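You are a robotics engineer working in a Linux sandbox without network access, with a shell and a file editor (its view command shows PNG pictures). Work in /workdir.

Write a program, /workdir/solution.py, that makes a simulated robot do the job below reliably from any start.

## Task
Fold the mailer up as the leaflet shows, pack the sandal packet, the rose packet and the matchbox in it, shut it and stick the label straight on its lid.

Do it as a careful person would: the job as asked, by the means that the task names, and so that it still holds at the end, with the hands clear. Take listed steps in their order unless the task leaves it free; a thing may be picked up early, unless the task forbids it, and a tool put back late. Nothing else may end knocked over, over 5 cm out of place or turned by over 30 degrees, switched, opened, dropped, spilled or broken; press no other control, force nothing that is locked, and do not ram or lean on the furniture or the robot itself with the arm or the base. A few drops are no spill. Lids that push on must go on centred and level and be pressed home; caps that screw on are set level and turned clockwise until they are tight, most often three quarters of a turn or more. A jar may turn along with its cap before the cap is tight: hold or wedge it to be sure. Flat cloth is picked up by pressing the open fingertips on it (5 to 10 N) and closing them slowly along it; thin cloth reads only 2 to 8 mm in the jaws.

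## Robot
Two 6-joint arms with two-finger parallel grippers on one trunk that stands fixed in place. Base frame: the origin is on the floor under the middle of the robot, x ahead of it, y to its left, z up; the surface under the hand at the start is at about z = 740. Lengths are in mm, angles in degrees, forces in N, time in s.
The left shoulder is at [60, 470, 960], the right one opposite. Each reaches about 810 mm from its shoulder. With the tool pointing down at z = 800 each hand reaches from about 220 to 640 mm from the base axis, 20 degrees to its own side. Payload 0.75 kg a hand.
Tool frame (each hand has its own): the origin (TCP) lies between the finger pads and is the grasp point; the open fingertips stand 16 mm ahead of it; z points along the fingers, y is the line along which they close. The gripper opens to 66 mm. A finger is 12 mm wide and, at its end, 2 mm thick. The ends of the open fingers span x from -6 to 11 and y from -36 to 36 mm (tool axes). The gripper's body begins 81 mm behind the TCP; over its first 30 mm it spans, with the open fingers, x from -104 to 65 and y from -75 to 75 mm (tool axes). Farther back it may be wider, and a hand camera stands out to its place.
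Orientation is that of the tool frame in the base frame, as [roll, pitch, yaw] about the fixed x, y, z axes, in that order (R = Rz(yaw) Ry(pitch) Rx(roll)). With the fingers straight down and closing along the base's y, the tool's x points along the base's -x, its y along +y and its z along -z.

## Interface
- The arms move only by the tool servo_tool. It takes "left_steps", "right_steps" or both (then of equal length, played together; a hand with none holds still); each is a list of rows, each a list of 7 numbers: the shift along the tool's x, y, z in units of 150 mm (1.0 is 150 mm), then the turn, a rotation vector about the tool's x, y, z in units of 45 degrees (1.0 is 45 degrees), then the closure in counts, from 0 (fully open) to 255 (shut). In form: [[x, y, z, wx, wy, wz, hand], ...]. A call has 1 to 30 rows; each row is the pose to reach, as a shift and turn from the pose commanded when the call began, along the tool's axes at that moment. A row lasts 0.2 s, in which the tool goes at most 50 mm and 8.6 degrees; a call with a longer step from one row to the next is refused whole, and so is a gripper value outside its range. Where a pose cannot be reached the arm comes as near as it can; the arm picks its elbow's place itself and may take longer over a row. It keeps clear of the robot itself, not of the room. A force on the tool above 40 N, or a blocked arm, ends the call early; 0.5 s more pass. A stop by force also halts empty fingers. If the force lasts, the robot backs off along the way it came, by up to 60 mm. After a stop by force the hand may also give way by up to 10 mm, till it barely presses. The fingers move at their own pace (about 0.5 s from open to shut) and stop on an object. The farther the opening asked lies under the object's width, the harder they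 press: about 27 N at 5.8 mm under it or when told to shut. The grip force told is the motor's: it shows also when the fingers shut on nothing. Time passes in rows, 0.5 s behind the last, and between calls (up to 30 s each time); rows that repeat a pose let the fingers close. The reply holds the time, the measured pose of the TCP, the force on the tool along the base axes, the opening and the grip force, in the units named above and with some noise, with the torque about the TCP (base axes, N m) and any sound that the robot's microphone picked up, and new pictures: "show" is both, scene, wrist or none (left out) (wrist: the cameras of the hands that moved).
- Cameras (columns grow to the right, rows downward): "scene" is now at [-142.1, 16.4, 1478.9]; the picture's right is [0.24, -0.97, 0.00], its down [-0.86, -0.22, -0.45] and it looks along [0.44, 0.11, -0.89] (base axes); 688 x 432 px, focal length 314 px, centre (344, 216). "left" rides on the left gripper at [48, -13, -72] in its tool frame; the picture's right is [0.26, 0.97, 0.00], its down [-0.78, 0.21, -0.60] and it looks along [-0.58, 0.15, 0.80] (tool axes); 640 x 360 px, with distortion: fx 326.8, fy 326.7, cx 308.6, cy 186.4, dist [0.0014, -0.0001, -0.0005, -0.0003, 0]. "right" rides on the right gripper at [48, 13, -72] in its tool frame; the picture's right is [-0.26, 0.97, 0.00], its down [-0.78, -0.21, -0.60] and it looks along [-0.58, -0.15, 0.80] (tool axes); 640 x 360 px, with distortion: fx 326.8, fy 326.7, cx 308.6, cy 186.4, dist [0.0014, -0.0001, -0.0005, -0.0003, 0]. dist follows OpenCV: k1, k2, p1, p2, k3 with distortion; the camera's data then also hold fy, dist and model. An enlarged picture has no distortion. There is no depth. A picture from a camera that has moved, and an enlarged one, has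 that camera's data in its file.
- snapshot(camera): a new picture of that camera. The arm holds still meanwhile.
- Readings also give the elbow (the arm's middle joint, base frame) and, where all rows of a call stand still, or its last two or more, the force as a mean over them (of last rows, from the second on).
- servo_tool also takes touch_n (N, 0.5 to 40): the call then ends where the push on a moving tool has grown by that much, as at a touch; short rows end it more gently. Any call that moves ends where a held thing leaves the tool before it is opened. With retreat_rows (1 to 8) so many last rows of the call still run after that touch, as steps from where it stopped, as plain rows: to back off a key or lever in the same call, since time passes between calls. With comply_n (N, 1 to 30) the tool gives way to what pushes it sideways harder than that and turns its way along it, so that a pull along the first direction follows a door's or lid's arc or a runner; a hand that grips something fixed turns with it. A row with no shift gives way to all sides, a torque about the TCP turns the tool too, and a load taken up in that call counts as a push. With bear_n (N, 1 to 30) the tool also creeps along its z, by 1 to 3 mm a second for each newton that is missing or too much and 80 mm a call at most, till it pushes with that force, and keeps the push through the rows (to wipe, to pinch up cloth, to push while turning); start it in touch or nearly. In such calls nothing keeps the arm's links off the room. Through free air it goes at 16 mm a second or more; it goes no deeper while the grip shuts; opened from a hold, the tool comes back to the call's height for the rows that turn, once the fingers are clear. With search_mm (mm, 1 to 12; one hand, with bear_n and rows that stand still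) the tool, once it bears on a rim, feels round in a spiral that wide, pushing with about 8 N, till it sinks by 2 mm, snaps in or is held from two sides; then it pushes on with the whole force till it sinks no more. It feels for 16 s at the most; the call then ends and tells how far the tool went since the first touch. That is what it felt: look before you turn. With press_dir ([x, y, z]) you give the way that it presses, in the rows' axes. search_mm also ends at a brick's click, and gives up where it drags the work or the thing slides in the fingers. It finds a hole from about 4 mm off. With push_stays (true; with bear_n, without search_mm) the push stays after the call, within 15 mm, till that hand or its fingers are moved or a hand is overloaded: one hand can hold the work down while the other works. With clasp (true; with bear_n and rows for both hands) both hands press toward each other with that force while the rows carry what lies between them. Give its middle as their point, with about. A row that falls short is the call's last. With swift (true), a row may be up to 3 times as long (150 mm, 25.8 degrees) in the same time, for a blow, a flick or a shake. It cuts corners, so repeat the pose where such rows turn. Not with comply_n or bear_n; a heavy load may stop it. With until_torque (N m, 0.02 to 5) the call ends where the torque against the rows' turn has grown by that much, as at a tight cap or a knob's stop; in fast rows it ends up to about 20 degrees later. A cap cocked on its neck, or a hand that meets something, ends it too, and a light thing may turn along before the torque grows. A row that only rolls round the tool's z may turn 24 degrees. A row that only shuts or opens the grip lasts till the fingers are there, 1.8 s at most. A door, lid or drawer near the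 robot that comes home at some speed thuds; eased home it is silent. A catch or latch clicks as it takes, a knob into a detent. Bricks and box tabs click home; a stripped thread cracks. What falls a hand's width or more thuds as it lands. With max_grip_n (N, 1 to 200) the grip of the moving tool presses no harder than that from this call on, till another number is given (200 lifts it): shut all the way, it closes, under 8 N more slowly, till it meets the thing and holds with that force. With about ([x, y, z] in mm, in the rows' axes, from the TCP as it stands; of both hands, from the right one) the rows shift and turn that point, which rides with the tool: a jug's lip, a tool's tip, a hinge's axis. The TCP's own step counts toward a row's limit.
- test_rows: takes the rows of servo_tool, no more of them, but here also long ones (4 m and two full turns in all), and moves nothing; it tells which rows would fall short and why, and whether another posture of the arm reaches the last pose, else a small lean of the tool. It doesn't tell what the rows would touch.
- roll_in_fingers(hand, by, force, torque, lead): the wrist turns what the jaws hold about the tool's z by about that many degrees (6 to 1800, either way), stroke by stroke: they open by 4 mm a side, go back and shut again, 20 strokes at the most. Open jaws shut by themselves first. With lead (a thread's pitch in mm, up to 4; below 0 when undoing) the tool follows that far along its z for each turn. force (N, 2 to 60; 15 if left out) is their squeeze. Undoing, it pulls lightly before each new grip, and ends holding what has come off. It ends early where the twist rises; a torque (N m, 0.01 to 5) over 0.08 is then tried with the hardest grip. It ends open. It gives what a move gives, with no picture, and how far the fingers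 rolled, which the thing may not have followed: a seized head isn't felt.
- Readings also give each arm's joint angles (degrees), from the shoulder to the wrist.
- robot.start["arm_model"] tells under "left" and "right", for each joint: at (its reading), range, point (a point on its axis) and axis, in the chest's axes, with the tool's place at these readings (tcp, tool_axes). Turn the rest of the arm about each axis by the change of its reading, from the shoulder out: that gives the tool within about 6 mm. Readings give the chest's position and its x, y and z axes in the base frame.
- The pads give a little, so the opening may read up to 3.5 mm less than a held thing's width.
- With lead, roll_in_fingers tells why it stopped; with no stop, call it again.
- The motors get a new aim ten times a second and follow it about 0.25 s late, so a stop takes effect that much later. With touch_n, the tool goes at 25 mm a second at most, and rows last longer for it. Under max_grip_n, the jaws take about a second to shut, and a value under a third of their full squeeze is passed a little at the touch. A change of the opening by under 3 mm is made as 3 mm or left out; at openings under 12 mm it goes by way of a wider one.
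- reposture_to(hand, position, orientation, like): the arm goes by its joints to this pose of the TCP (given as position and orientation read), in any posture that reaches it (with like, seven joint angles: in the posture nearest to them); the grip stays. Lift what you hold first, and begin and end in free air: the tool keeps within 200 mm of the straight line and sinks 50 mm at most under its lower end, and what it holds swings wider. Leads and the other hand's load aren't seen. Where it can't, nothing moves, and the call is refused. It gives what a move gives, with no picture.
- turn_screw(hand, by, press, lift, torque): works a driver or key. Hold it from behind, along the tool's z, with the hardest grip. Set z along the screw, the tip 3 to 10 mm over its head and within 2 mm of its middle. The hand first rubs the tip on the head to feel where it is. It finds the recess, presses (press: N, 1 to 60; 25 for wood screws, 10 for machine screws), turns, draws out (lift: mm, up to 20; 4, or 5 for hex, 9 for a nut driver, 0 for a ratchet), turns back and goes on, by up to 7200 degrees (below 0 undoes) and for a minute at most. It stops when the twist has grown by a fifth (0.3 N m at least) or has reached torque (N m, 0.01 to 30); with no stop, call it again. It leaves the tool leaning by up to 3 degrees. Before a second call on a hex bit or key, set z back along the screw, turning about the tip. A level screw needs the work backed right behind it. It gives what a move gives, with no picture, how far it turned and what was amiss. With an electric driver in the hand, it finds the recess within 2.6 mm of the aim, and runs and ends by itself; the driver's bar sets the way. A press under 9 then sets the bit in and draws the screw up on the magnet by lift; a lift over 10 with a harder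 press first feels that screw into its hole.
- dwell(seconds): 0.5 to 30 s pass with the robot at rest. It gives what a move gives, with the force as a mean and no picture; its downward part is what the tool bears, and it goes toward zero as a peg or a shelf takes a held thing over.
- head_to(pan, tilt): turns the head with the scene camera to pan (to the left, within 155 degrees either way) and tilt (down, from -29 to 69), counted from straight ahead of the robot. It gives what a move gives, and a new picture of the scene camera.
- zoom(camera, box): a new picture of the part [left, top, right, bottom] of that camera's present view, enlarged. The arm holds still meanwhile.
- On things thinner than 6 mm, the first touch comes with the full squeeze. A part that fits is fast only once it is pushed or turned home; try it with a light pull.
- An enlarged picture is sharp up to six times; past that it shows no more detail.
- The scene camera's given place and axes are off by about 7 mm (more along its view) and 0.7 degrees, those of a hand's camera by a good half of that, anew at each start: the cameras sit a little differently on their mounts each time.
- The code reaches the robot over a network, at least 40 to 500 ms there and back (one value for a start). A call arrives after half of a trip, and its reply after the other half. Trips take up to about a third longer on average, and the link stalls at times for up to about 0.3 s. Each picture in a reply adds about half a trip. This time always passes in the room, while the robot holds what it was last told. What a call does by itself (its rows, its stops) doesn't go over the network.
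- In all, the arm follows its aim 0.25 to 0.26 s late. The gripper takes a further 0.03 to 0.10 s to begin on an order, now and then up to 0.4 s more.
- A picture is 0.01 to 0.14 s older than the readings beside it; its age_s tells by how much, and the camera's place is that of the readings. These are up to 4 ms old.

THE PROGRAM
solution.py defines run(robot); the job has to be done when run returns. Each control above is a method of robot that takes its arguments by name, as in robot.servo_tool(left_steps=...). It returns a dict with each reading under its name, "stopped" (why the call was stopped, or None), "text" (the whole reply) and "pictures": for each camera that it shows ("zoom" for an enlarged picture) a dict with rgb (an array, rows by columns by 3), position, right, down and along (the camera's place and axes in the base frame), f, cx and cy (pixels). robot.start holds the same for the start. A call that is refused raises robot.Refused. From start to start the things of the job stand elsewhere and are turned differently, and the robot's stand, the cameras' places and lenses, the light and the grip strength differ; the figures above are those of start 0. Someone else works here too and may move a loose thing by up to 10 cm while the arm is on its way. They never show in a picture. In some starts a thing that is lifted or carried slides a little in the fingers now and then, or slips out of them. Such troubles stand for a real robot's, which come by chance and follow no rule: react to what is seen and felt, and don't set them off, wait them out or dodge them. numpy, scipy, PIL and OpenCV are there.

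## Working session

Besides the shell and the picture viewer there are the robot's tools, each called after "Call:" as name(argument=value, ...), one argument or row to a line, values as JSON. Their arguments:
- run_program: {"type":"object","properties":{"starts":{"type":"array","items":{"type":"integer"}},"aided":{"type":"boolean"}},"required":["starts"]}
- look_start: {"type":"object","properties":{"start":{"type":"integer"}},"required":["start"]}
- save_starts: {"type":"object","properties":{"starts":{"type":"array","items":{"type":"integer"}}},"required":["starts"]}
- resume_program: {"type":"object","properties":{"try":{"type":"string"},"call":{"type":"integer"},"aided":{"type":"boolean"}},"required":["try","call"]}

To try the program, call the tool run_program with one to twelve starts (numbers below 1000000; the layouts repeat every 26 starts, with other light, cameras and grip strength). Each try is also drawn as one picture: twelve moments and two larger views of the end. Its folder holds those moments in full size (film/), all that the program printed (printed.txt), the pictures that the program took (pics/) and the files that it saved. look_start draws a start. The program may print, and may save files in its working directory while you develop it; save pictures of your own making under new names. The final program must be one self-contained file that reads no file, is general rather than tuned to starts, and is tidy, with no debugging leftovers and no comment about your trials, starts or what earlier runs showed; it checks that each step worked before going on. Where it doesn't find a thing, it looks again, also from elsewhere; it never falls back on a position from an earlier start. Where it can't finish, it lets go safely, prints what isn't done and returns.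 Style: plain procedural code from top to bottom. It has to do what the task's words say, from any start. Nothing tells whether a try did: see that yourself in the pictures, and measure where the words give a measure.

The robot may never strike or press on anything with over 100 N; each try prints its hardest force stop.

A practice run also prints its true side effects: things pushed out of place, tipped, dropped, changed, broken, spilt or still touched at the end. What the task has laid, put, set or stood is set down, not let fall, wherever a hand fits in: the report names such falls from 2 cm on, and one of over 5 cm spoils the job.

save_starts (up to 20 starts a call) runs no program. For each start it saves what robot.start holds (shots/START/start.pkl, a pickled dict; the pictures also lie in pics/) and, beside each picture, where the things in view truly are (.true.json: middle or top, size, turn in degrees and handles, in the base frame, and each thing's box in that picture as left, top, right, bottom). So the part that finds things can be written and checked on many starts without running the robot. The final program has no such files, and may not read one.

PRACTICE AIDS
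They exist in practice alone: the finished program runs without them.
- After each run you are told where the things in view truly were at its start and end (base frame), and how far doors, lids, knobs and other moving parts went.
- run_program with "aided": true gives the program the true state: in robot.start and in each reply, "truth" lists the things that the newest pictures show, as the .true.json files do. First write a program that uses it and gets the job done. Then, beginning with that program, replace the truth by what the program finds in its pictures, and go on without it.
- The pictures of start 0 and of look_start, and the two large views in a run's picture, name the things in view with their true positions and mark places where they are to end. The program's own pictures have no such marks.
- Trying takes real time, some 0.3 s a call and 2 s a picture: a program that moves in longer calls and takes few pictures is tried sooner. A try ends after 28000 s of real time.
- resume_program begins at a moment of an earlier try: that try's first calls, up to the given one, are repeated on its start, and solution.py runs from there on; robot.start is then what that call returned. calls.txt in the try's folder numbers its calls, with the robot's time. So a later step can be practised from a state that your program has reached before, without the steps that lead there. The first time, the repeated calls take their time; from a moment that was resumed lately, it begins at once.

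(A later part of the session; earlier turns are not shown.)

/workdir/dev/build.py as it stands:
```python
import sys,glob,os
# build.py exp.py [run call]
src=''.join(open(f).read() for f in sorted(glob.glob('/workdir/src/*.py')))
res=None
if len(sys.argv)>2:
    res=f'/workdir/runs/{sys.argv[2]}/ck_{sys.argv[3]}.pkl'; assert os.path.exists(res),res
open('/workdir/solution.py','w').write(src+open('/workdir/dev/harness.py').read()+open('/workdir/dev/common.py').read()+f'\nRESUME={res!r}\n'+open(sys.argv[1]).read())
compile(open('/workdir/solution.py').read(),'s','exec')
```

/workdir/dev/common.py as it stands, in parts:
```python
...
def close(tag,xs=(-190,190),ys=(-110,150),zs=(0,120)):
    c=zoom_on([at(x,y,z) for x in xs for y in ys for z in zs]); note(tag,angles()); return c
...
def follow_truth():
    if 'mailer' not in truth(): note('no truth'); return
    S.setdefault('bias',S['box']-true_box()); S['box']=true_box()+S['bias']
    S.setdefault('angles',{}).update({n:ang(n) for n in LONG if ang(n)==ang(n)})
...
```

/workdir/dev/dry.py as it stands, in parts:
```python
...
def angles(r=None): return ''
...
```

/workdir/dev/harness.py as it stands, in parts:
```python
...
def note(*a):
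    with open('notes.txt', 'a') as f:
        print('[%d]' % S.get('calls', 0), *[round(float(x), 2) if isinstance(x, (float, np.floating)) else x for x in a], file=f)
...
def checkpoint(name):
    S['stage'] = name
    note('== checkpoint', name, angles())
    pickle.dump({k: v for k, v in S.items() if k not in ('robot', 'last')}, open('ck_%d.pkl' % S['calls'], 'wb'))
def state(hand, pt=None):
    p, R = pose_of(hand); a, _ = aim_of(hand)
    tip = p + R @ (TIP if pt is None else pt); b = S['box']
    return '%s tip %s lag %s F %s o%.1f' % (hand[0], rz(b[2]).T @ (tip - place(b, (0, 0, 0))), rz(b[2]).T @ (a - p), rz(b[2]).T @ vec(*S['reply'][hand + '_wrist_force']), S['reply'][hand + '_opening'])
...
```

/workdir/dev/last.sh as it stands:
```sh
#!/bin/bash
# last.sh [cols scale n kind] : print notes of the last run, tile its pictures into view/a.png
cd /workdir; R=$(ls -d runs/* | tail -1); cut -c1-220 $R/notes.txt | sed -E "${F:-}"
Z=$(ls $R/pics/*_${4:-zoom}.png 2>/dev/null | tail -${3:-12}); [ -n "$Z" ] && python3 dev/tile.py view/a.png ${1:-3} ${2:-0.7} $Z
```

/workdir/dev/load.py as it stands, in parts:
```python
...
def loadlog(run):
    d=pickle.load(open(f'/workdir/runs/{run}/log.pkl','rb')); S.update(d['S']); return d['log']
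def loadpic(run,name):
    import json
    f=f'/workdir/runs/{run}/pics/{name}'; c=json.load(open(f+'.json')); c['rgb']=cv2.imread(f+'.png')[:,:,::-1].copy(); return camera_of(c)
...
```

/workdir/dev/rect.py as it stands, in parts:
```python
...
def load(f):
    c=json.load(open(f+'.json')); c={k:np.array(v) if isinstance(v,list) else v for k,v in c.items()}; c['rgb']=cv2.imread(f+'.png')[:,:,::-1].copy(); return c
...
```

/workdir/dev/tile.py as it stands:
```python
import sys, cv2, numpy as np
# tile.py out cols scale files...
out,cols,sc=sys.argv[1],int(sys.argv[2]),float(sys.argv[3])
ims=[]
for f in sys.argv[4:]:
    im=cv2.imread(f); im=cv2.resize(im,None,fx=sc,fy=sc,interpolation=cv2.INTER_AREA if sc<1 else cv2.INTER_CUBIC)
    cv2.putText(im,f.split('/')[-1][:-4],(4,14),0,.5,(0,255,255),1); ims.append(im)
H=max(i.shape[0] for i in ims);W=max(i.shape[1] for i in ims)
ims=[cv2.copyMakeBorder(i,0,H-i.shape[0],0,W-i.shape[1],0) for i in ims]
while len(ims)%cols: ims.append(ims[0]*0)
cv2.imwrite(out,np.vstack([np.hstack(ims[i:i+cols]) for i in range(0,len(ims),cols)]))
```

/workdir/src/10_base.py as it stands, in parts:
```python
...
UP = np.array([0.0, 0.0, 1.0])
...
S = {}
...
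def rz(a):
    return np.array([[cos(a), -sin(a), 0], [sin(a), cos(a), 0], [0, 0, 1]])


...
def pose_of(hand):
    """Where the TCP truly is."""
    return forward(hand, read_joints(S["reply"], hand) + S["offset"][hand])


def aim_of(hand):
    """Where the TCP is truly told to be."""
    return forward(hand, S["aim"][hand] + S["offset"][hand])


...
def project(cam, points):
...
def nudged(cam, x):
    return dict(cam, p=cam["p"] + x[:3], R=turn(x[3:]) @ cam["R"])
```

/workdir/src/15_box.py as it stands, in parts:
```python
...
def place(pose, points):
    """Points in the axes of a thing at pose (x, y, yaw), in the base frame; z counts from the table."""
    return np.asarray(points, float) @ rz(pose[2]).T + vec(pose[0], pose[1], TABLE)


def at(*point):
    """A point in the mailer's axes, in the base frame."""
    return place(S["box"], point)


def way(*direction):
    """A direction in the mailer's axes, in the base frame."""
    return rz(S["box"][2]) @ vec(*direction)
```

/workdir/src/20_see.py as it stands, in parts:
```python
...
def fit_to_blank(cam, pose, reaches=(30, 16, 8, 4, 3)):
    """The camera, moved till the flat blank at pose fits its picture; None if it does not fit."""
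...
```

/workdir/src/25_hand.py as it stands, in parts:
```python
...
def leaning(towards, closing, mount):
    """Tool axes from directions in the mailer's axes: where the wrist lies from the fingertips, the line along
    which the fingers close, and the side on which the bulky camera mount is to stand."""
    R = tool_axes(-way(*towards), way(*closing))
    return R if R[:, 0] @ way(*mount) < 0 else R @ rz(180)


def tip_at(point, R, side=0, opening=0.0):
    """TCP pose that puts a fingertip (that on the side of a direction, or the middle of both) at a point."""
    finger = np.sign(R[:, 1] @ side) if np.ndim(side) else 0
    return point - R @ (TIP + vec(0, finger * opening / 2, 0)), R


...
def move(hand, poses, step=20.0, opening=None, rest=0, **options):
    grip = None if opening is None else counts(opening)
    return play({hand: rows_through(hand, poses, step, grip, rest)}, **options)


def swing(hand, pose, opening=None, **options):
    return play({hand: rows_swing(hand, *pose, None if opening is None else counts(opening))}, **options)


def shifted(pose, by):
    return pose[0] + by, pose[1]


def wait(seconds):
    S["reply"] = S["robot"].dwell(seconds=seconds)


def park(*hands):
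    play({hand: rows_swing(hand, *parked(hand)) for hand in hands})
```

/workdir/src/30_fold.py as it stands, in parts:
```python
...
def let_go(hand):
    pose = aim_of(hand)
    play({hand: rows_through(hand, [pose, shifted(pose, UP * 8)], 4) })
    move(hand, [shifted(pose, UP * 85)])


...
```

```bash
cd /workdir && cat dev/load.py; sed -n 1,268p src/20_see.py; ls runs/019_start13/pics | head -50
```

```text
import glob,pickle,sys
for f in sorted(glob.glob('/workdir/src/*.py')): exec(open(f).read())
np.set_printoptions(precision=2,suppress=True,linewidth=200)
def note(*a): print(*a)
def loadlog(run):
    d=pickle.load(open(f'/workdir/runs/{run}/log.pkl','rb')); S.update(d['S']); return d['log']
def loadpic(run,name):
    import json
    f=f'/workdir/runs/{run}/pics/{name}'; c=json.load(open(f+'.json')); c['rgb']=cv2.imread(f+'.png')[:,:,::-1].copy(); return camera_of(c)
def jac(h,q):
    p,R=forward(h,q); J=np.zeros((6,6))
    for j in range(6):
        d=np.zeros(6); d[j]=.01; p2,R2=forward(h,q+d); J[:3,j]=(p2-p)/1000/np.radians(.01); J[3:,j]=turn_of(R2@R.T)/.01
    return J


# ---------------------------------------------------------------- the flat blank

HALF_OUTLINE = [(11.2, -99), (83.3, -99), (83.3, -97.5), (105.5, -96), (130.3, -82), (130.3, -57), (127, -53.3),
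                (133.8, -52), (133.8, -49.4), (184.9, -46.3), (184.9, -9.5), (187.8, -9), (187.8, 9), (184.9, 9.5),
                (184.9, 46.3), (133.8, 49.4), (133.8, 52), (127, 53.3), (130.3, 57), (130.3, 82), (105.5, 96),
                (83.3, 97.5), (80.3, 98.9), (90.7, 102.9), (100.8, 112.3), (109.5, 125.6), (117.5, 143), (117.5, 180.5),
                (78, 194), (78, 198), (73, 198), (73, 223), (71.6, 232.4), (65.3, 239.3), (55, 241.3)]
OUTLINE = np.array(HALF_OUTLINE + [(-x, y) for x, y in HALF_OUTLINE[::-1]] + [(-9, -92), (-4, -88.5), (4, -88.5), (9, -92)])


def edge_samples(polygon, step=4.0, shortest=9.0):
    """Points along an anticlockwise polygon, and the outward normals there."""
    points, normals = [], []
    for a, b in zip(polygon, np.roll(polygon, -1, 0)):
        length = np.linalg.norm(b - a)
        if length >= shortest:
            d = (b - a) / length
            for t in np.linspace(3, length - 3, max(2, int(length / step))):
                points.append([*(a + d * t), 0])
                normals.append([d[1], -d[0], 0])
    return np.array(points), np.array(normals)


def warmth(rgb):
    """Red less blue, and that as a share of the brightness: high on card, below zero on the table."""
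    im = cv2.GaussianBlur(rgb.astype(np.float32), (0, 0), 0.7)
    red = im[..., 0] - im[..., 2]
    return red, red / (im.sum(2) + 20)


def sample(image, uv):
    return map_coordinates(image, [uv[..., 1], uv[..., 0]], order=1, cval=np.nan)


def from_above(cam, x_range, y_range, pitch, height):
    """The picture laid on a level plane: rows run along the base's y, columns along its x."""
    x, y = np.meshgrid(np.arange(*x_range, pitch), np.arange(*y_range, pitch))
    uv = project(cam, np.stack([x, y, x * 0 + height], -1)).astype(np.float32)
    return cv2.remap(cam["rgb"], uv[..., 0], uv[..., 1], cv2.INTER_LINEAR)


def search_blank(cam):
    """Rough pose of the flat blank, and how well the picture bears it out (0 to 1)."""
    pitch, x0, y0, size = 4.0, 60, -460, 66
    share = warmth(from_above(cam, (x0, 800), (y0, 560), pitch, TABLE + CARD))[1]
    votes = ((share > 0.09) & (share < 0.36)).astype(np.float32) - (share < -0.02)
    best = (-1, None)
    for yaw in range(-180, 180, 3):
        shape = np.zeros((2 * size + 1, 2 * size + 1), np.uint8)
        corners = OUTLINE @ rz(yaw)[:2, :2].T / pitch + size
        cv2.fillPoly(shape, [np.round(corners * 16).astype(np.int32)], 1, shift=4)
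        band = cv2.dilate(shape, np.ones((9, 9), np.uint8)) - shape
        kernel = (shape / shape.sum() - band / band.sum()).astype(np.float32) / 2
        _, score, _, (u, v) = cv2.minMaxLoc(cv2.filter2D(votes, -1, kernel, borderType=cv2.BORDER_CONSTANT))
        if score > best[0]:
            best = (score, vec(x0 + u * pitch, y0 + v * pitch, yaw))
    return best[1], best[0]


def picture_normals(cam, points, along, outward):
    """Pixels of points on edges, and the edges' outward normals in the picture."""
    uv = project(cam, points)
    t = project(cam, points + along * 0.1) - uv
    n = np.column_stack([t[:, 1], -t[:, 0]]) / np.linalg.norm(t, axis=1)[:, None]
    return uv, n * np.sign(((project(cam, points + outward * 0.1) - uv) * n).sum(1))[:, None]


def strongest(steps, offsets):
    """For each row of edge strengths, the offset of its peak and the peak's height."""
    top = steps.max(1, keepdims=True)
    near = abs(np.arange(steps.shape[1])[None] - steps.argmax(1)[:, None]) < 5
    weight = np.clip(steps - 0.6 * top, 0, None) * near
    return (weight * offsets).sum(1) / (weight.sum(1) + 1e-9), top[:, 0]


def card_edges(images, uv, normals, reach):
    """Where card gives way to table along each normal, within reach pixels."""
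    offsets = np.arange(-reach - 3, reach + 3.01, 0.5)
    line = uv[:, None] + offsets[None, :, None] * normals[:, None]
    red, share = sample(images[0], line), sample(images[1], line)
    crossing = (share[:, :-12] > 0.06) & (share[:, 12:] < -0.02)
    shift, strength = strongest(np.nan_to_num(np.where(crossing, red[:, 4:-8] - red[:, 8:-4], 0)), offsets[6:-6])
    return uv + shift[:, None] * normals, strength > 5


def fit_to_blank(cam, pose, reaches=(30, 16, 8, 4, 3)):
    """The camera, moved till the flat blank at pose fits its picture; None if it does not fit."""
    images = warmth(cam["rgb"])
    local, outward = edge_samples(OUTLINE)
    outward = outward @ rz(pose[2]).T
    for reach in reaches:
        points = place(pose, local)
        points[:, 2] += np.where(((cam["p"] - points) * outward).sum(1) > 0, 0.4, CARD)
        uv, normals = picture_normals(cam, points, np.cross(outward, UP), outward)
        found, ok = card_edges(images, uv, normals, reach)
        if ok.sum() < 60:
            return None

        def misfit(x):
            return np.r_[((project(nudged(cam, x), points[ok]) - found[ok]) * normals[ok]).sum(1), x * 0.02]

        fit = least_squares(misfit, np.zeros(6), loss="cauchy", f_scale=max(0.5, reach / 6))
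        cam = nudged(cam, fit.x)
    return dict(cam, support=int(ok.sum())) if np.median(abs(fit.fun)) < 0.45 and ok.sum() > 80 else None


def zoom_on(points, margin=12):
    """An enlarged scene picture that holds all the points, with the scene camera's corrected pose."""
    wide = S["scene"]
    height, width = wide["rgb"].shape[:2]
    uv = project(wide, np.asarray(points))
    low, high = uv.min(0) - margin, uv.max(0) + margin
    half = np.minimum(max((high[0] - low[0]) / width, (high[1] - low[1]) / height, 1 / 6), 1) * vec(width, height) / 2
    middle = np.clip((low + high) / 2, half, vec(width, height) - half)
    box = [int(round(x)) for x in (*(middle - half), *(middle + half))]
    return dict(camera_of(S["robot"].zoom(camera="scene", box=box)["pictures"]["zoom"]), p=wide["p"], R=wide["R"])


def blank_pose_seen(cam, pose):
    """The flat blank's pose near a rough one, with the camera's pose taken as right; None if it does not fit."""
    fitted = fit_to_blank(cam, pose)
    if fitted is None:
        return None
    corners = place(pose, np.c_[OUTLINE, np.full(len(OUTLINE), CARD)])
    uv = project(fitted, corners)
    fit = least_squares(lambda x: (project(cam, place(x, np.c_[OUTLINE, np.full(len(OUTLINE), CARD)])) - uv).ravel(), pose)
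    return fit.x


# ---------------------------------------------------------------- calibration

def finger_edges(opening):
    """Points on the fingers' outlines as a hand camera sees them (tool axes), with directions along and outward."""
    near, far = vec(7.6, opening / 2, 16), vec(-2.3, opening / 2, 16)
    back = near + vec(0, 2.3, 0)
    lines = [(near, far, vec(0, -0.5, 1), np.linspace(0.2, 0.8, 6)),
             (far, far + vec(-0.353, 0.096, -1) * 35, vec(-1, -1, 0), np.linspace(0.1, 1, 10)),
             (back, back + vec(0.198, 0.443, -1) * 35, vec(1, 1, 0), np.linspace(0.1, 1, 10))]
    rows = [np.array([a + (b - a) * t, unit(b - a), out]) * vec(1, side, 1)
            for side in (1, -1) for a, b, out, ts in lines for t in ts]
    return np.array(rows).transpose(1, 0, 2)


def find_fingers(mounted, pictures, opening):
    """The fingers' outline in the pictures of a hand camera whose pose is given in the tool's axes."""
    points, along, outward = finger_edges(opening)
    bright = cv2.GaussianBlur(np.mean([rgb.max(2) for rgb in pictures], 0).astype(np.float32), (0, 0), 0.7)
    level = np.log(bright + 25)

    def contrast(shift):
        uv, n = picture_normals(nudged(mounted, np.r_[shift, 0, 0, 0]), points, along, outward)
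        return np.nanmean(np.clip(sample(level, uv + 4 * n) - sample(level, uv - 4 * n), -0.4, 0.4))

    grid = np.arange(-12, 12.1, 2)
    shift = max((vec(x, y, z) for x in grid for y in grid for z in (-9, -6, -3, 0, 3, 6, 9)), key=contrast)
    for reach in (10, 6, 3):
        uv, n = picture_normals(nudged(mounted, np.r_[shift, 0, 0, 0]), points, along, outward)
        offsets = np.arange(-reach - 1, reach + 1.01, 0.5)
        line = np.nan_to_num(sample(bright, uv[:, None] + offsets[None, :, None] * n[:, None]))
        found = uv + strongest(line[:, 2:] - line[:, :-2], offsets[1:-1])[0][:, None] * n
        shift = least_squares(lambda x: ((project(nudged(mounted, np.r_[x, 0, 0, 0]), points) - found) * n).sum(1),
                              shift, loss="cauchy", f_scale=reach / 6).x
    return points, found, n


def viewing_poses(hand, target):
    """Poses from which a hand's camera sees the target, with the wrist bent and rolled in many ways."""
    side = SIDE[hand]
    out = unit((target - shoulder(hand)) * vec(1, 1, 0))
    across = np.cross(UP, out) * side
    poses = []
    for lean, sideways, roll in ((5, 0, -40), (25, 20, -110), (15, -28, 30), (35, -10, 100), (45, 10, 150), (0, 15, 60)):
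        along = unit(-UP + out * np.tan(np.radians(lean)) + across * np.tan(np.radians(sideways)))
        R = tool_axes(along, across * side) @ rz(-roll * side)
        look = R @ vec(-0.58, 0.15 * side, 0.80)
        p = target - unit(look - UP * 0.35) * 290 - R @ vec(48, -13 * side, -72)
        p = np.clip(p, vec(270, -200, 890), vec(500, 250, 1000))
        for _ in range(30):
            if reachable(hand, p, R) and joints_for(hand, p, R)[2] > 40:
                poses.append((p, R))
                break
            p = p - out * 10
    return poses


def survey(hand, blank):
    """Look at the flat blank from several poses; each view tells where the hand's camera truly was."""
    views, pictures = [], []
    for p, R in viewing_poses(hand, place(blank, (0, 50, 0))):
        if play({hand: rows_swing(hand, p, R, OPEN, rest=3)}, show="wrist"):
            continue
        reply = S["reply"]
        told = camera_of(reply["pictures"][hand])
        tcp, axes = read_pose(reply, hand)
        mounted = dict(told, p=axes.T @ (told["p"] - tcp), R=axes.T @ told["R"])
        pictures.append(told["rgb"])
        for twist in (0, -4, 4):
            fitted = fit_to_blank(nudged(told, np.r_[0, 0, 0, axes[:, 2] * twist]), blank)
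            if fitted is not None:
                views.append((read_joints(reply, hand), fitted))
                break
    play({hand: rows_swing(hand, *parked(hand))})
    if len(views) < 4:
        return None
    return dict(views=views, mounted=mounted, fingers=find_fingers(mounted, pictures, reply[hand + "_opening"]))


def solve_calibration(surveys, blank):
    """Joint offsets and camera mounts of both arms, and the blank's true pose, that explain all the views."""
    spread = np.r_[np.tile([1.5, 0.4, 0.4, 3, 2, 5, 4, 4, 4, 0.4, 0.4, 0.4], 2), 15, 15, 2]

    def misfit(x):
        errors = [x / spread * 0.6]
        shift = rz(x[26])
        for k, hand in enumerate(HANDS):
            own = x[12 * k:12 * k + 12]
            mounted = nudged(surveys[hand]["mounted"], own[6:])
            for q, seen in surveys[hand]["views"]:
                p, R = forward(hand, q + own[:6])
                axes = shift @ seen["R"] @ mounted["R"].T
                centre = shift @ (seen["p"] - place(blank, (0, 0, 0))) + place(blank, (0, 0, 0)) + vec(x[24], x[25], 0)
                errors.append(np.r_[centre - axes @ mounted["p"] - p, turn_of(axes @ R.T) * 4])
            points, found, normals = surveys[hand]["fingers"]
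            errors.append(((project(mounted, points) - found) * normals).sum(1))
        return np.concatenate(errors)

    fit = least_squares(misfit, np.zeros(27))
    fit = least_squares(misfit, fit.x, loss="soft_l1", f_scale=0.7)
    for k, hand in enumerate(HANDS):
        S["offset"][hand] = fit.x[12 * k:12 * k + 6]
        S["mount"][hand] = nudged(surveys[hand]["mounted"], fit.x[12 * k + 6:12 * k + 12])
    return blank + fit.x[24:], float(np.sqrt(np.mean(fit.fun**2)))


def find_blank():
    """Find the flat blank in the scene picture."""
    for _ in range(3):
        cam = zoom_on([(x, y, TABLE) for x in (200, 680) for y in (-300, 400)], margin=0)
        rough, score = search_blank(cam)
        if score > 0.45:
            cam = zoom_on(place(rough, np.c_[OUTLINE, OUTLINE[:, 0] * 0]))
            pose = blank_pose_seen(cam, rough)
            if pose is not None:
                return pose, cam
    raise Failed("the flat mailer was not found")


def calibrate():
    """Use the flat blank as a target to learn where the fingers and the cameras truly are."""
    play({hand: rows_swing(hand, *parked(hand), OPEN) for hand in HANDS})
    S["scene"] = camera_of(S["robot"].head_to(pan=2, tilt=50)["pictures"]["scene"])
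    S["mount"] = {}
    blank, cam = find_blank()
    for _ in range(4):
        surveys = {hand: survey(hand, blank) for hand in HANDS}
        before, (blank, cam) = blank, find_blank()
        if None in surveys.values() or np.abs(wrap(blank - before)).max() > 1.0:
            continue
        true_blank, error = solve_calibration(surveys, blank)
        fitted = fit_to_blank(cam, true_blank, (60, 30, 16, 8, 4, 3))
        note("calibrated", [len(s["views"]) for s in surveys.values()], error, true_blank, S["offset"])
        if error < 1.2 and fitted is not None:
            S["scene"].update(p=fitted["p"], R=fitted["R"])
            S["box"] = true_blank
            return
    raise Failed("the arms could not be calibrated on the blank")
000_left.json
000_left.png
000_right.json
000_right.png
000_scene.json
000_scene.png
002_scene.json
002_scene.png
003_zoom.json
003_zoom.png
004_zoom.json
004_zoom.png
005_left.json
005_left.png
007_left.json
007_left.png
008_left.json
008_left.png
010_left.json
010_left.png
013_left.json
013_left.png
016_left.json
016_left.png
019_right.json
019_right.png
020_right.json
020_right.png
022_right.json
022_right.png
024_right.json
024_right.png
027_right.json
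027_right.png
030_right.json
030_right.png
033_zoom.json
033_zoom.png
034_zoom.json
034_zoom.png
044_zoom.json
044_zoom.png
054_zoom.json
054_zoom.png
059_right.json
059_right.png
060_right.json
060_right.png
068_right.json
068_right.png
```

```bash
cd /workdir && cat > /tmp/a.py <<'E'
exec(open('/workdir/dev/load.py').read())
L=loadlog('019_start13')
ck=pickle.load(open('/workdir/runs/019_start13/ck_24.pkl','rb'))
box=ck['box']; print(box)
outs=[]
for name in ['004_zoom','005_left','007_left','008_left','019_right','020_right','022_right','024_right']:
    cam=loadpic('019_start13',name)
    f=None
    for tw in (0,-4,4):
        f=fit_to_blank(nudged(cam,np.r_[0,0,0,cam['R'][:,2]*tw]),box,(60,30,16,8,4,3))
        if f is not None: break
    if f is None: print(name,'no'); continue
    row=[]
    for s in (-1,1):
        X,Y=np.meshgrid(np.arange(72,92,0.1)*s,np.arange(-16,16,0.1))
        P=place(box,np.stack([X,Y,X*0+1.5],-1).reshape(-1,3)).reshape(*X.shape,3)
        uv=project(f,P).astype(np.float32)
        im=cv2.remap(f['rgb'],uv[...,0],uv[...,1],cv2.INTER_CUBIC)
        for x in (75,80,85,90): im[:8,int((x-72)*10)]=(0,255,0)
        for y in (-10,0,10): im[int((y+16)*10),:8]=(0,255,0)
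        row.append(im)
    outs.append(np.vstack(row)); print(name, rz(-box[2])@(f['p']-place(box,(0,0,0))))
cv2.imwrite('/workdir/view/a.png',np.hstack(outs)[:,:,::-1])
E
python3 /tmp/a.py
```

```text
[351.8  -58.31 -96.36]
004_zoom [  -8.59 -466.47  746.05]
005_left [-148.69   -2.86  248.99]
007_left [-109.66   45.75  266.66]
008_left [-115.22  -53.17  256.3 ]
019_right [148.9    7.92 240.94]
020_right [102.33  53.03 267.21]
022_right [121.22 -49.31 245.51]
024_right [  2.06 -82.63 269.97]
```

View /workdir/view/a.png

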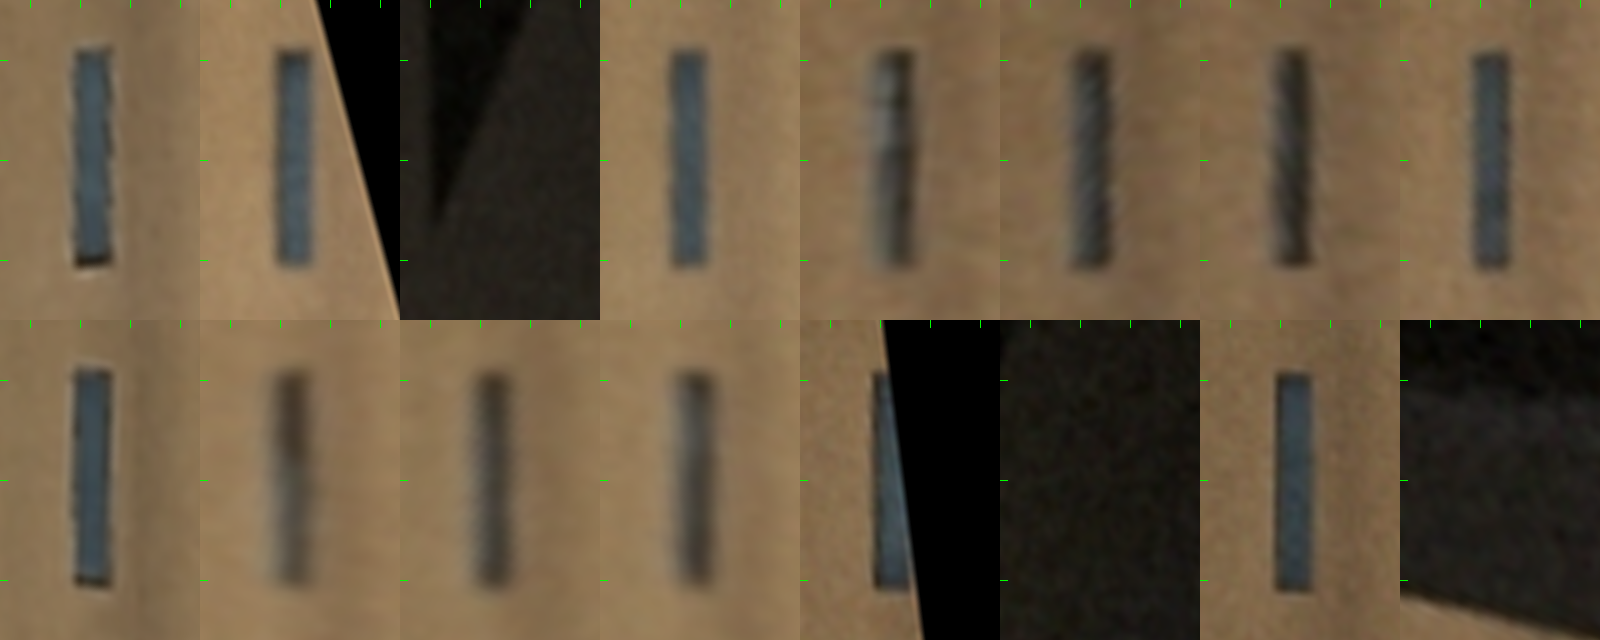

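```bash
cd /workdir && cat > dev/e14.py <<'E'
def experiment():
    h='right'
    move(h,[aim_of(h)],rest=6,show='both',max_grip_n=2); note(state(h),S['reply']['right_grasp_force'], angles())
    for k in range(3):
        move(h,[shifted(aim_of(h),-UP*2.5)],step=1,rest=2,show='both'); note(state(h),S['reply']['right_grasp_force'], angles())
    move(h,[aim_of(h)],opening=12,rest=3,show='both',max_grip_n=200); note(state(h), angles())
    move(h,[aim_of(h)],opening=24,rest=3,show='both'); note(state(h), angles())
    note(S['reply']['text'][:1500])
E
python3 dev/build.py dev/e14.py 034_start13 158 && python3 dev/dry.py | tail -3
```

```text
Traceback (most recent call last):
  File "/workdir/dev/dry.py", line 61, in <module>
    fake(); experiment(); print('dry run done')
            ~~~~~~~~~~^^
  File "<string>", line 943, in experiment
KeyError: 'text'
```

Call:
resume_program(
  try="034_start13",
  call=158,
  aided=true,
)

```text
start 13: the program ran to its end; ended at 444 s after 6 calls; force stops 0; side effects: order left front ear is still touched; order left back ear is still touched; picture: runs/035_start13/film.png
truly, at the start (base frame, mm): mailer middle [345.0, -61.0, 741.0], turned -97.0 degrees; sandal packet middle [479.0, -261.0, 751.0], turned 126.0 degrees; mailer inside top [349.0, -62.0, 742.0], turned -97.0 degrees; rose packet middle [578.0, -277.0, 751.0], turned -85.0 degrees; matchbox middle [311.0, -288.0, 748.0], turned -100.0 degrees; label middle [575.0, 231.0, 815.0], turned -82.0 degrees; mailer right inner wall middle [326.0, -222.0, 741.0], turned to 0.0 degrees (shut 90.0, open 0.0); mailer right wall top middle [329.0, -197.0, 741.0], turned to -0.0 degrees (shut 90.0, open 0.0); mailer right outer wall middle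 [332.0, -170.0, 741.0], turned to -0.0 degrees (shut 90.0, open 0.0); mailer right back ear middle [405.0, -174.0, 741.0], turned to 0.0 degrees (shut 90.0, open 0.0); green pot middle [330.0, -360.0, 762.0], turned -90.0 degrees; mailer right front ear middle [260.0, -157.0, 741.0], turned to -0.0 degrees (shut 90.0, open 0.0); mailer right lid wing middle [483.0, -173.0, 741.0], turned to 0.0 degrees (shut 90.0, open 0.0); mailer back wall middle [419.0, -70.0, 741.0], turned to -0.0 degrees (shut 90.0, open 0.0); mailer front wall middle [271.0, -52.0, 741.0], turned to 0.0 degrees (shut 90.0, open 0.0); mailer left front ear middle [284.0, 52.0, 741.0], turned to -0.0 degrees (shut 90.0, open 0.0)
truly, at the end (base frame, mm): mailer middle [349.0, -25.0, 741.0], turned -94.0 degrees; mailer inside top [353.0, -26.0, 742.0], turned -94.0 degrees; rose packet middle [578.0, -277.0, 751.0], turned -85.0 degrees; matchbox middle [311.0, -288.0, 748.0], turned -100.0 degrees; label middle [575.0, 231.0, 815.0], turned -82.0 degrees; mailer right inner wall middle [343.0, -106.0, 766.0], turned to 94.8 degrees (shut 90.0, open 0.0); mailer right outer wall middle [343.0, -111.0, 765.0], turned to 89.4 degrees (shut 90.0, open 0.0); mailer right front ear middle [312.0, -107.0, 765.0], turned to 89.4 degrees (shut 90.0, open 0.0); mailer right wall top middle [343.0, -109.0, 789.0], turned to 84.3 degrees (shut 90.0, open 0.0); mailer right back ear middle [374.0, -111.0, 765.0], turned to 89.4 degrees (shut 90.0, open 0.0); mailer left back ear middle [387.0, 63.0, 765.0], turned to 71.1 degrees (shut 90.0, open 0.0); mailer left front ear middle [323.0, 68.0, 765.0], turned to 67.5 degrees (shut 90.0, open 0.0); mailer left outer wall middle [356.0, 84.0, 741.0],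 turned to 1.0 degrees (shut 90.0, open 0.0); mailer left wall top middle [358.0, 111.0, 742.0], turned to 0.0 degrees (shut 90.0, open 0.0); mailer left lid wing middle [416.0, 65.0, 840.0], turned to -0.4 degrees (shut 90.0, open 0.0); mailer left inner wall middle [360.0, 136.0, 742.0], turned to -0.0 degrees (shut 90.0, open 0.0)
truly, parts that move: mailer right inner wall turns from 90 (shut) to 0 (open) degrees: 0 at the start, 0 to 106.8 on the way, 94.8 at the end; mailer right wall top turns from 90 (shut) to 0 (open) degrees: -0 at the start, -0 to 100.2 on the way, 84.3 at the end; mailer right outer wall turns from 90 (shut) to 0 (open) degrees: -0 at the start, -0 to 90.5 on the way, 89.4 at the end; mailer right back ear turns from 90 (shut) to 0 (open) degrees: 0 at the start, 0 to 90.1 on the way, 89.4 at the end; mailer right front ear turns from 90 (shut) to 0 (open) degrees: -0 at the start, -0 to 90.1 on the way, 89.4 at the end; mailer right lid wing turns from 90 (shut) to 0 (open) degrees: 0 at the start, -1.4 to 0 on the way, -1.4 at the end; mailer back wall turns from 90 (shut) to 0 (open) degrees: -0 at the start, -0 to 87.3 on the way, 87.3 at the end; mailer front wall turns from 90 (shut) to 0 (open) degrees: 0 at the start, 0 to 85.7 on the way, 85.7 at the end
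```

```bash
cd /workdir && bash dev/last.sh 3 0.8 6 right | head -12
```

```text
[159] r tip [84.8 -0.9 15.6] lag [-1.4 -2.1 -2.6] F [ 7.  -1.9 -0.5] o6.2 3.6 [348, -27, 742] y-94 t1 eLF=67 eRF=90 eLB=70 eRB=90 oL=1 oR=90 tL=0 tR=74 iL=0 iR=106 wL=0
[160] r tip [83.8  0.7 11.7] lag [-0.5 -3.6 -1.2] F [10.4 -5.9  5.1] o6.6 2.3 [349, -26, 741] y-94 t0 eLF=67 eRF=90 eLB=70 eRB=90 oL=1 oR=90 tL=0 tR=83 iL=0 iR=98 wL=0
[161] r tip [83.6  0.9  9.4] lag [-0.3 -3.8 -1.4] F [ 7.7 -4.1  6.1] o6.6 2.4 [349, -26, 741] y-94 t0 eLF=67 eRF=90 eLB=70 eRB=90 oL=1 oR=90 tL=0 tR=84 iL=0 iR=96 wL=0
[162] r tip [83.9  1.   7.4] lag [-0.6 -3.9 -1.9] F [ 6.4 -1.9  5.6] o6.6 1.8 [349, -26, 741] y-94 t0 eLF=67 eRF=90 eLB=71 eRB=90 oL=1 oR=90 tL=0 tR=85 iL=0 iR=96 wL=0
[163] r tip [80.9  0.9  7.6] lag [ 2.3 -3.8 -2. ] F [ 6.4 -2.5  2.7] o11.8 [349, -25, 741] y-94 t0 eLF=68 eRF=89 eLB=71 eRB=89 oL=1 oR=89 tL=0 tR=84 iL=0 iR=95 wL=0
[164] r tip [79.1  0.9  7.5] lag [ 4.  -3.8 -1.9] F [-0.4  0.6  3. ] o23.8 [349, -25, 741] y-94 t0 eLF=68 eRF=89 eLB=71 eRB=89 oL=1 oR=89 tL=0 tR=84 iL=0 iR=95 wL=0
[164] clock: 443.6
left_position: [356.2, 70.2, 793.0]
left_orientation: [170.4, 14.5, 75.8]
left_wrist_force: [0.9, -0.5, 2.7]
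left_mean force: [1.04, 0.2, 2.59]
left_ft_torque: [0.01, -0.01, 0.01]
```

```bash
cd /workdir; cat > /tmp/a.py <<'E'
exec(open('/workdir/dev/load.py').read())
L=loadlog('035_start13')
for l in L:
    r=l['reply']; print(l['n'],[k for k in r if not k.startswith(('left_','right_'))], [x for x in r['text'].split('\n') if any(w in x for w in ('click','sound','hear','micro'))])
T={t['name']:t for t in L[-1]['reply']['truth']}
for n in ('mailer','mailer right inner wall','mailer right wall top'): print(T[n])
E
python3 /tmp/a.py; bash dev/last.sh 2 1 2 scene >/dev/null
```

```text
159 ['stopped', 'text', 'clock', "right joints allow a turn about the tool's z of", 'chest position', 'chest axes', 'head pan, tilt', 'truth'] []
160 ['stopped', 'text', 'clock', "right joints allow a turn about the tool's z of", 'chest position', 'chest axes', 'head pan, tilt', 'truth'] []
161 ['stopped', 'text', 'clock', "right joints allow a turn about the tool's z of", 'chest position', 'chest axes', 'head pan, tilt', 'truth'] []
162 ['stopped', 'text', 'clock', "right joints allow a turn about the tool's z of", 'chest position', 'chest axes', 'head pan, tilt', 'truth'] []
163 ['stopped', 'text', 'clock', "right joints allow a turn about the tool's z of", 'chest position', 'chest axes', 'head pan, tilt', 'truth'] []
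164 ['stopped', 'text', 'clock', "right joints allow a turn about the tool's z of", 'chest position', 'chest axes', 'head pan, tilt', 'truth'] []
{'name': 'mailer', 'centre': [349.0, -25.0, 741.0], 'size': [171.0, 102.0, 2.0], 'yaw': -94.0, 'tilt': 0, 'foot_top_z': [740.0, 742.0]}
{'name': 'mailer right inner wall', 'centre': [343.0, -106.0, 766.0], 'handles': [[343.0, -106.0, 750.0]], 'moves': 'turns', 'axis': [-1.0, 0.07, 0.0], 'pivot': [343.0, -107.0, 790.0], 'now': 94.8, 'shut_open': [90.0, 0.0]}
{'name': 'mailer right wall top', 'centre': [343.0, -109.0, 789.0], 'moves': 'turns', 'axis': [-1.0, 0.07, 0.0], 'pivot': [343.0, -111.0, 789.0], 'now': 84.3, 'shut_open': [90.0, 0.0]}
```

View /workdir/runs/035_start13/film.png

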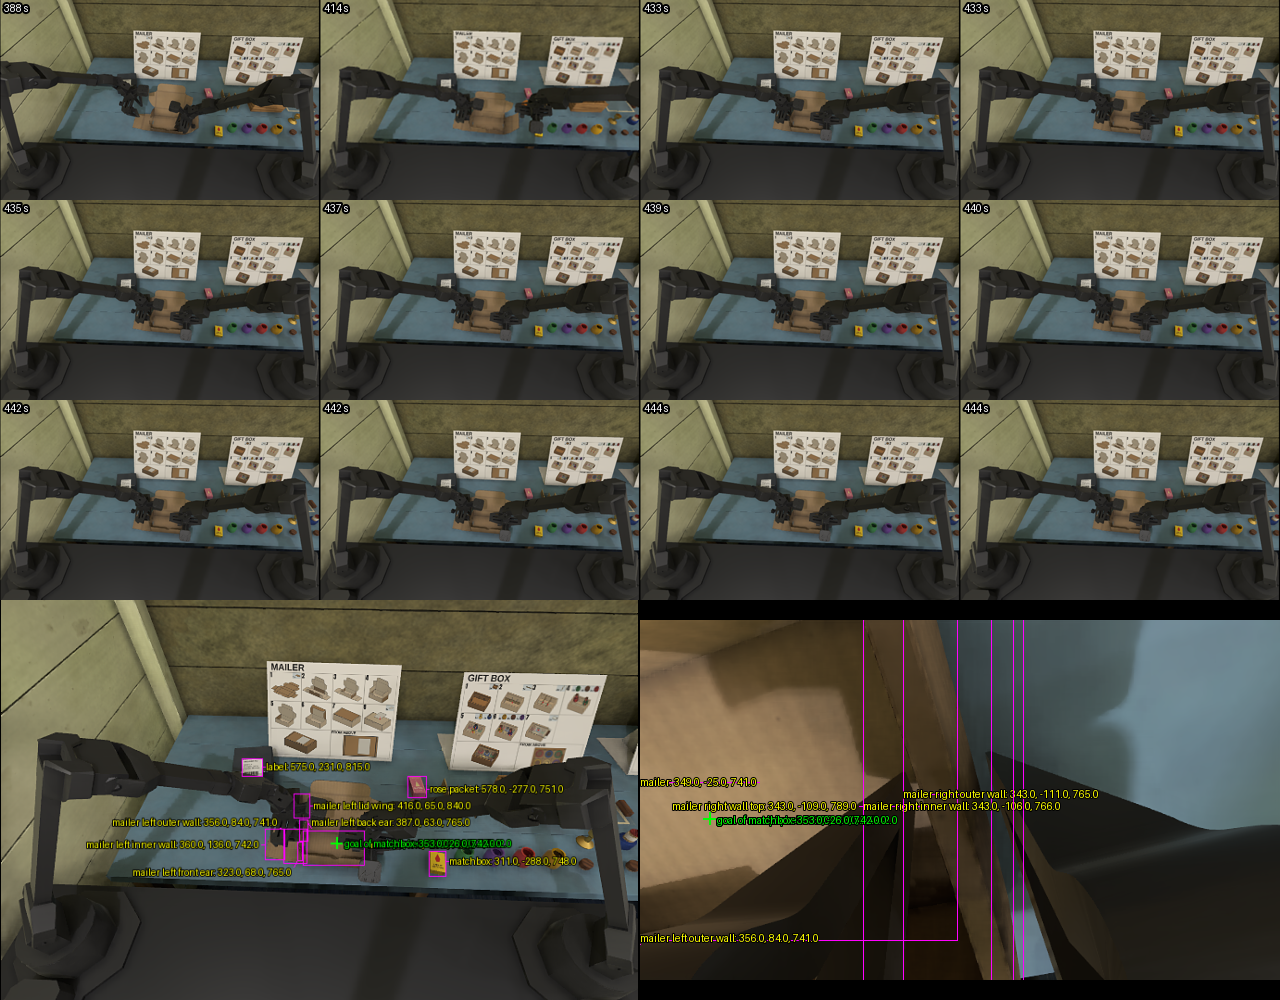

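```bash
cd /workdir && cat dev/mk.py && python3 dev/mk.py 035_start13 164 && cat > dev/e15.py <<'E'
def experiment():
    h='right'
    move(h,[shifted(pose_of(h),way(4,0,0))],rest=1)
    move(h,[shifted(aim_of(h),UP*90)],step=10); park(h); close('right gone',zs=(0,200))
    p,R=aim_of('left')
    move('left',[(p,R),(p+UP*10,R)],step=3,rest=2); move('left',[(p+UP*90,R)]); park('left'); close('both gone',zs=(0,200))
    wait(20); close('later',zs=(0,200)); follow_truth(); checkpoint('free')
    R=leaning((0.1,-0.2,1),(0,1,0),(1,0,0))
    pose=tip_at(at(82.5,0,50),R)
    swing(h,shifted(pose,UP*60),0); move(h,[shifted(pose,UP*8)],rest=2)
    for f in (4,10,16,22):
        move(h,[(*pose,-UP*f)],step=4,rest=3,show='both'); note(f,state(h),angles(),[x for x in S['reply'].get('text','').split('\n') if 'click' in x or 'sound' in x])
    let_go(h); park(h); close('end',zs=(0,200))
E
python3 dev/build.py dev/e15.py 035_start13 164 && python3 dev/dry.py | tail -5
```

```text
import sys,pickle
# mk.py run call : make a checkpoint from the log (state after that call)
run,n=sys.argv[1],int(sys.argv[2])
d=pickle.load(open(f'/workdir/runs/{run}/log.pkl','rb')); S=d['S']; L={e['n']:e for e in d['log']}
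S['command']=L[n+1]['command']; S['aim']=L[n+1]['aim']; S['calls']=n
for k in ('push','grip','heading','box'):
    if k in L[n+1]: S[k]=L[n+1][k]
pickle.dump(S,open(f'/workdir/runs/{run}/ck_{n}.pkl','wb'))Traceback (most recent call last):
  File "/workdir/dev/mk.py", line 5, in <module>
    S['command']=L[n+1]['command']; S['aim']=L[n+1]['aim']; S['calls']=n
                 ~^^^^^
KeyError: 165
Traceback (most recent call last):
  File "/workdir/dev/build.py", line 6, in <module>
    res=f'/workdir/runs/{sys.argv[2]}/ck_{sys.argv[3]}.pkl'; assert os.path.exists(res),res
                                                                    ~~~~~~~~~~~~~~^^^^^
AssertionError: /workdir/runs/035_start13/ck_164.pkl
```

```bash
cd /workdir && cat > dev/mk.py <<'E'
import sys,pickle
# mk.py run call : make a checkpoint from the log (state after that call)
run,n=sys.argv[1],int(sys.argv[2])
d=pickle.load(open(f'/workdir/runs/{run}/log.pkl','rb')); S=d['S']; L={e['n']:e for e in d['log']}
S['calls']=n
if n+1 in L:
    for k in ('command','aim','push','grip','heading','box'):
        if k in L[n+1]: S[k]=L[n+1][k]
pickle.dump(S,open(f'/workdir/runs/{run}/ck_{n}.pkl','wb'))
E
python3 dev/mk.py 035_start13 164 && python3 dev/build.py dev/e15.py 035_start13 164 && python3 dev/dry.py | tail -5; cat dev/dry.py
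```

```text
# dry.py : run the built solution.py against a perfect fake robot; report joint limits and clearances
import sys,pickle,builtins
src=open('/workdir/solution.py').read(); exec(src)
S.update(pickle.load(open(RESUME,'rb')))
if len(sys.argv)>1: S['box']=vec(*map(float,sys.argv[1:4])); S.pop('bias',None)
def spheres(hand,q,grip):
    p,R=forward(hand,q+S['offset'][hand]); o=66*(1-grip/255); L=[]
    for s in (1,-1):
        for t in (0.25,.5,.75,1): L.append(('finger',(1,s*(o/2+8*t),16-70*t),2+14*t))
        for y in (20,55):
            for z in (-85,-110): L.append(('bar',(0,s*y,z),22))
    L+=[('d405',(-82,0,-100),28),('cam',(50,-13*SIDE[hand],-78),14)]+[('body',(0,0,z),33) for z in (-130,-170,-200)]
    return [(n,p+R@vec(*c),r) for n,c,r in L]
def boxdist(c,lo,hi): return np.linalg.norm(np.maximum(0,np.maximum(vec(*lo)-c,c-vec(*hi))))
seen=set()
def warn(key,*a):
    import inspect
    st=[f'{f.function}:{f.lineno-src.count(chr(10),0,src.index("RESUME=")) if f.lineno>src.count(chr(10),0,src.index("RESUME=")) else f.lineno}' for f in inspect.stack()[2:] if f.function not in('<module>','move','swing')]
    k=(key,tuple(st))
    if k not in seen: seen.add(k); print('<'.join(st),key,*a)
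def play(rows,show='none',**o):
    rows={h:led(h,p) for h,p in rows.items()}; n=max(len(r) for r in rows.values()); worst={}
    def bad(key,v,*a):
        if key not in worst or v<worst[key][0]: worst[key]=(round(float(v),1),*a)
    for k in range(n):
        for h,path in rows.items():
            r=path[min(k,len(path)-1)]; q=r['command']
            a,b=forward(h,S['command'][h]),forward(h,q)
            if np.linalg.norm(a[0]-b[0])>49 or np.linalg.norm(turn_of(a[1].T@b[1]))>8.5: bad(h+' step',0,k)
            for name,v in r.items(): S[name][h]=v
            m=np.minimum(q-JOINT_LOW,JOINT_HIGH-q); m[2]=q[2]-20; m[4]=q[4]-6
            if m.min()<3: bad(h+' joint%d'%m.argmin(),m.min(),q.round(0))
        sp={h:spheres(h,S['aim'][h],S['grip'][h]) for h in HANDS}
        for n1,c1,r1 in sp['left']:
            for n2,c2,r2 in sp['right']:
                d=np.linalg.norm(c1-c2)-r1-r2
                if d<12: bad('hands',d,n1,n2)
        for h in rows:
            for n1,c,r in sp[h]:
                if n1!='finger' and c[2]-r<TABLE+10: bad(h+' table',c[2]-r-TABLE,n1)
                for nm,lo,hi in (('plate',(-200,-600,0),(190,600,830)),('pots',(255,-600,0),(405,-238,785)),('feeder',(340,170,0),(640,440,820)),('feeder2',(270,230,0),(640,440,820))):
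                    d=boxdist(c,lo,hi)-r
                    if d<3: bad(h+' '+nm,d,n1)
                if S.get('watch') and n1!='finger':
                    loc=mf(c)
                    for nm in S['watch']:
                        P=folded(nm,S['angles'],[(x,y,.75) for x,y in PANELS[nm][3]]); nrm=unit(np.cross(P[1]-P[0],P[-1]-P[0])); u=unit(P[1]-P[0]); v=np.cross(nrm,u)
                        e=-cv2.pointPolygonTest(np.c_[(P-P[0])@u,(P-P[0])@v].astype(np.float32),(float((loc-P[0])@u),float((loc-P[0])@v)),True)
                        d=np.hypot(max(e,0),(loc-P[0])@nrm)-r
                        if d<3: bad(h+' '+nm,d,n1)
    for k,v in worst.items(): warn(k,*v)
    fake()
def fake():
    r={'stopped':None}
    for h in HANDS:
        p,R=forward(h,S['aim'][h]); r.update({h+'_position':p,h+'_orientation':Rotation.from_matrix(R).as_euler('xyz',degrees=True),h+'_opening':66*(1-S['grip'][h]/255),h+'_grasp_force':9,h+'_wrist_force':[0,0,0]})
    S['reply']=r
for f in 'note close checkpoint follow_truth wait calibrate shot'.split(): globals()[f]=lambda *a,**k:None
def angles(r=None): return ''
S.setdefault('angles',{}); DRY=True
fake(); experiment(); print('dry run done')Traceback (most recent call last):
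  File "/workdir/dev/build.py", line 7, in <module>
    open('/workdir/solution.py','w').write(src+open('/workdir/dev/harness.py').read()+open('/workdir/dev/common.py').read()+f'\nRESUME={res!r}\n'+open(sys.argv[1]).read())
                                                                                                                                                  ~~~~^^^^^^^^^^^^^
FileNotFoundError: [Errno 2] No such file or directory: 'dev/e15.py'
```

```bash
cd /workdir && cat > dev/e15.py <<'E'
def experiment():
    h='right'
    move(h,[shifted(pose_of(h),way(4,0,0))],rest=1)
    move(h,[shifted(aim_of(h),UP*90)],step=10); park(h); close('right gone',zs=(0,200))
    p,R=aim_of('left')
    move('left',[(p,R),(p+UP*10,R)],step=3,rest=2); move('left',[(p+UP*90,R)]); park('left'); close('both gone',zs=(0,200))
    wait(20); close('later',zs=(0,200)); follow_truth(); checkpoint('free')
    R=leaning((0.1,-0.2,1),(0,1,0),(1,0,0))
    pose=tip_at(at(82.5,0,50),R)
    swing(h,shifted(pose,UP*60),0); move(h,[shifted(pose,UP*8)],rest=2)
    for f in (4,10,16,22):
        move(h,[(*pose,-UP*f)],step=4,rest=3,show='both'); note(f,state(h),angles(),[x for x in S['reply'].get('text','').split('\n') if 'click' in x or 'sound' in x])
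    let_go(h); park(h); close('end',zs=(0,200))
E
python3 dev/build.py dev/e15.py 035_start13 164 && python3 dev/dry.py | tail -5
```

```text
experiment:7 left left wing -5.4 bar
dry run done
```

```bash
cd /workdir && sed -i "s/move('left',\[(p+UP\*90,R)\])/move('left',[(p+UP*80+way(-30,-25,0),R)])/" dev/e15.py && python3 dev/build.py dev/e15.py 035_start13 164 && python3 dev/dry.py | tail -5
```

```text
experiment:7 left left wing -5.4 bar
dry run done
```

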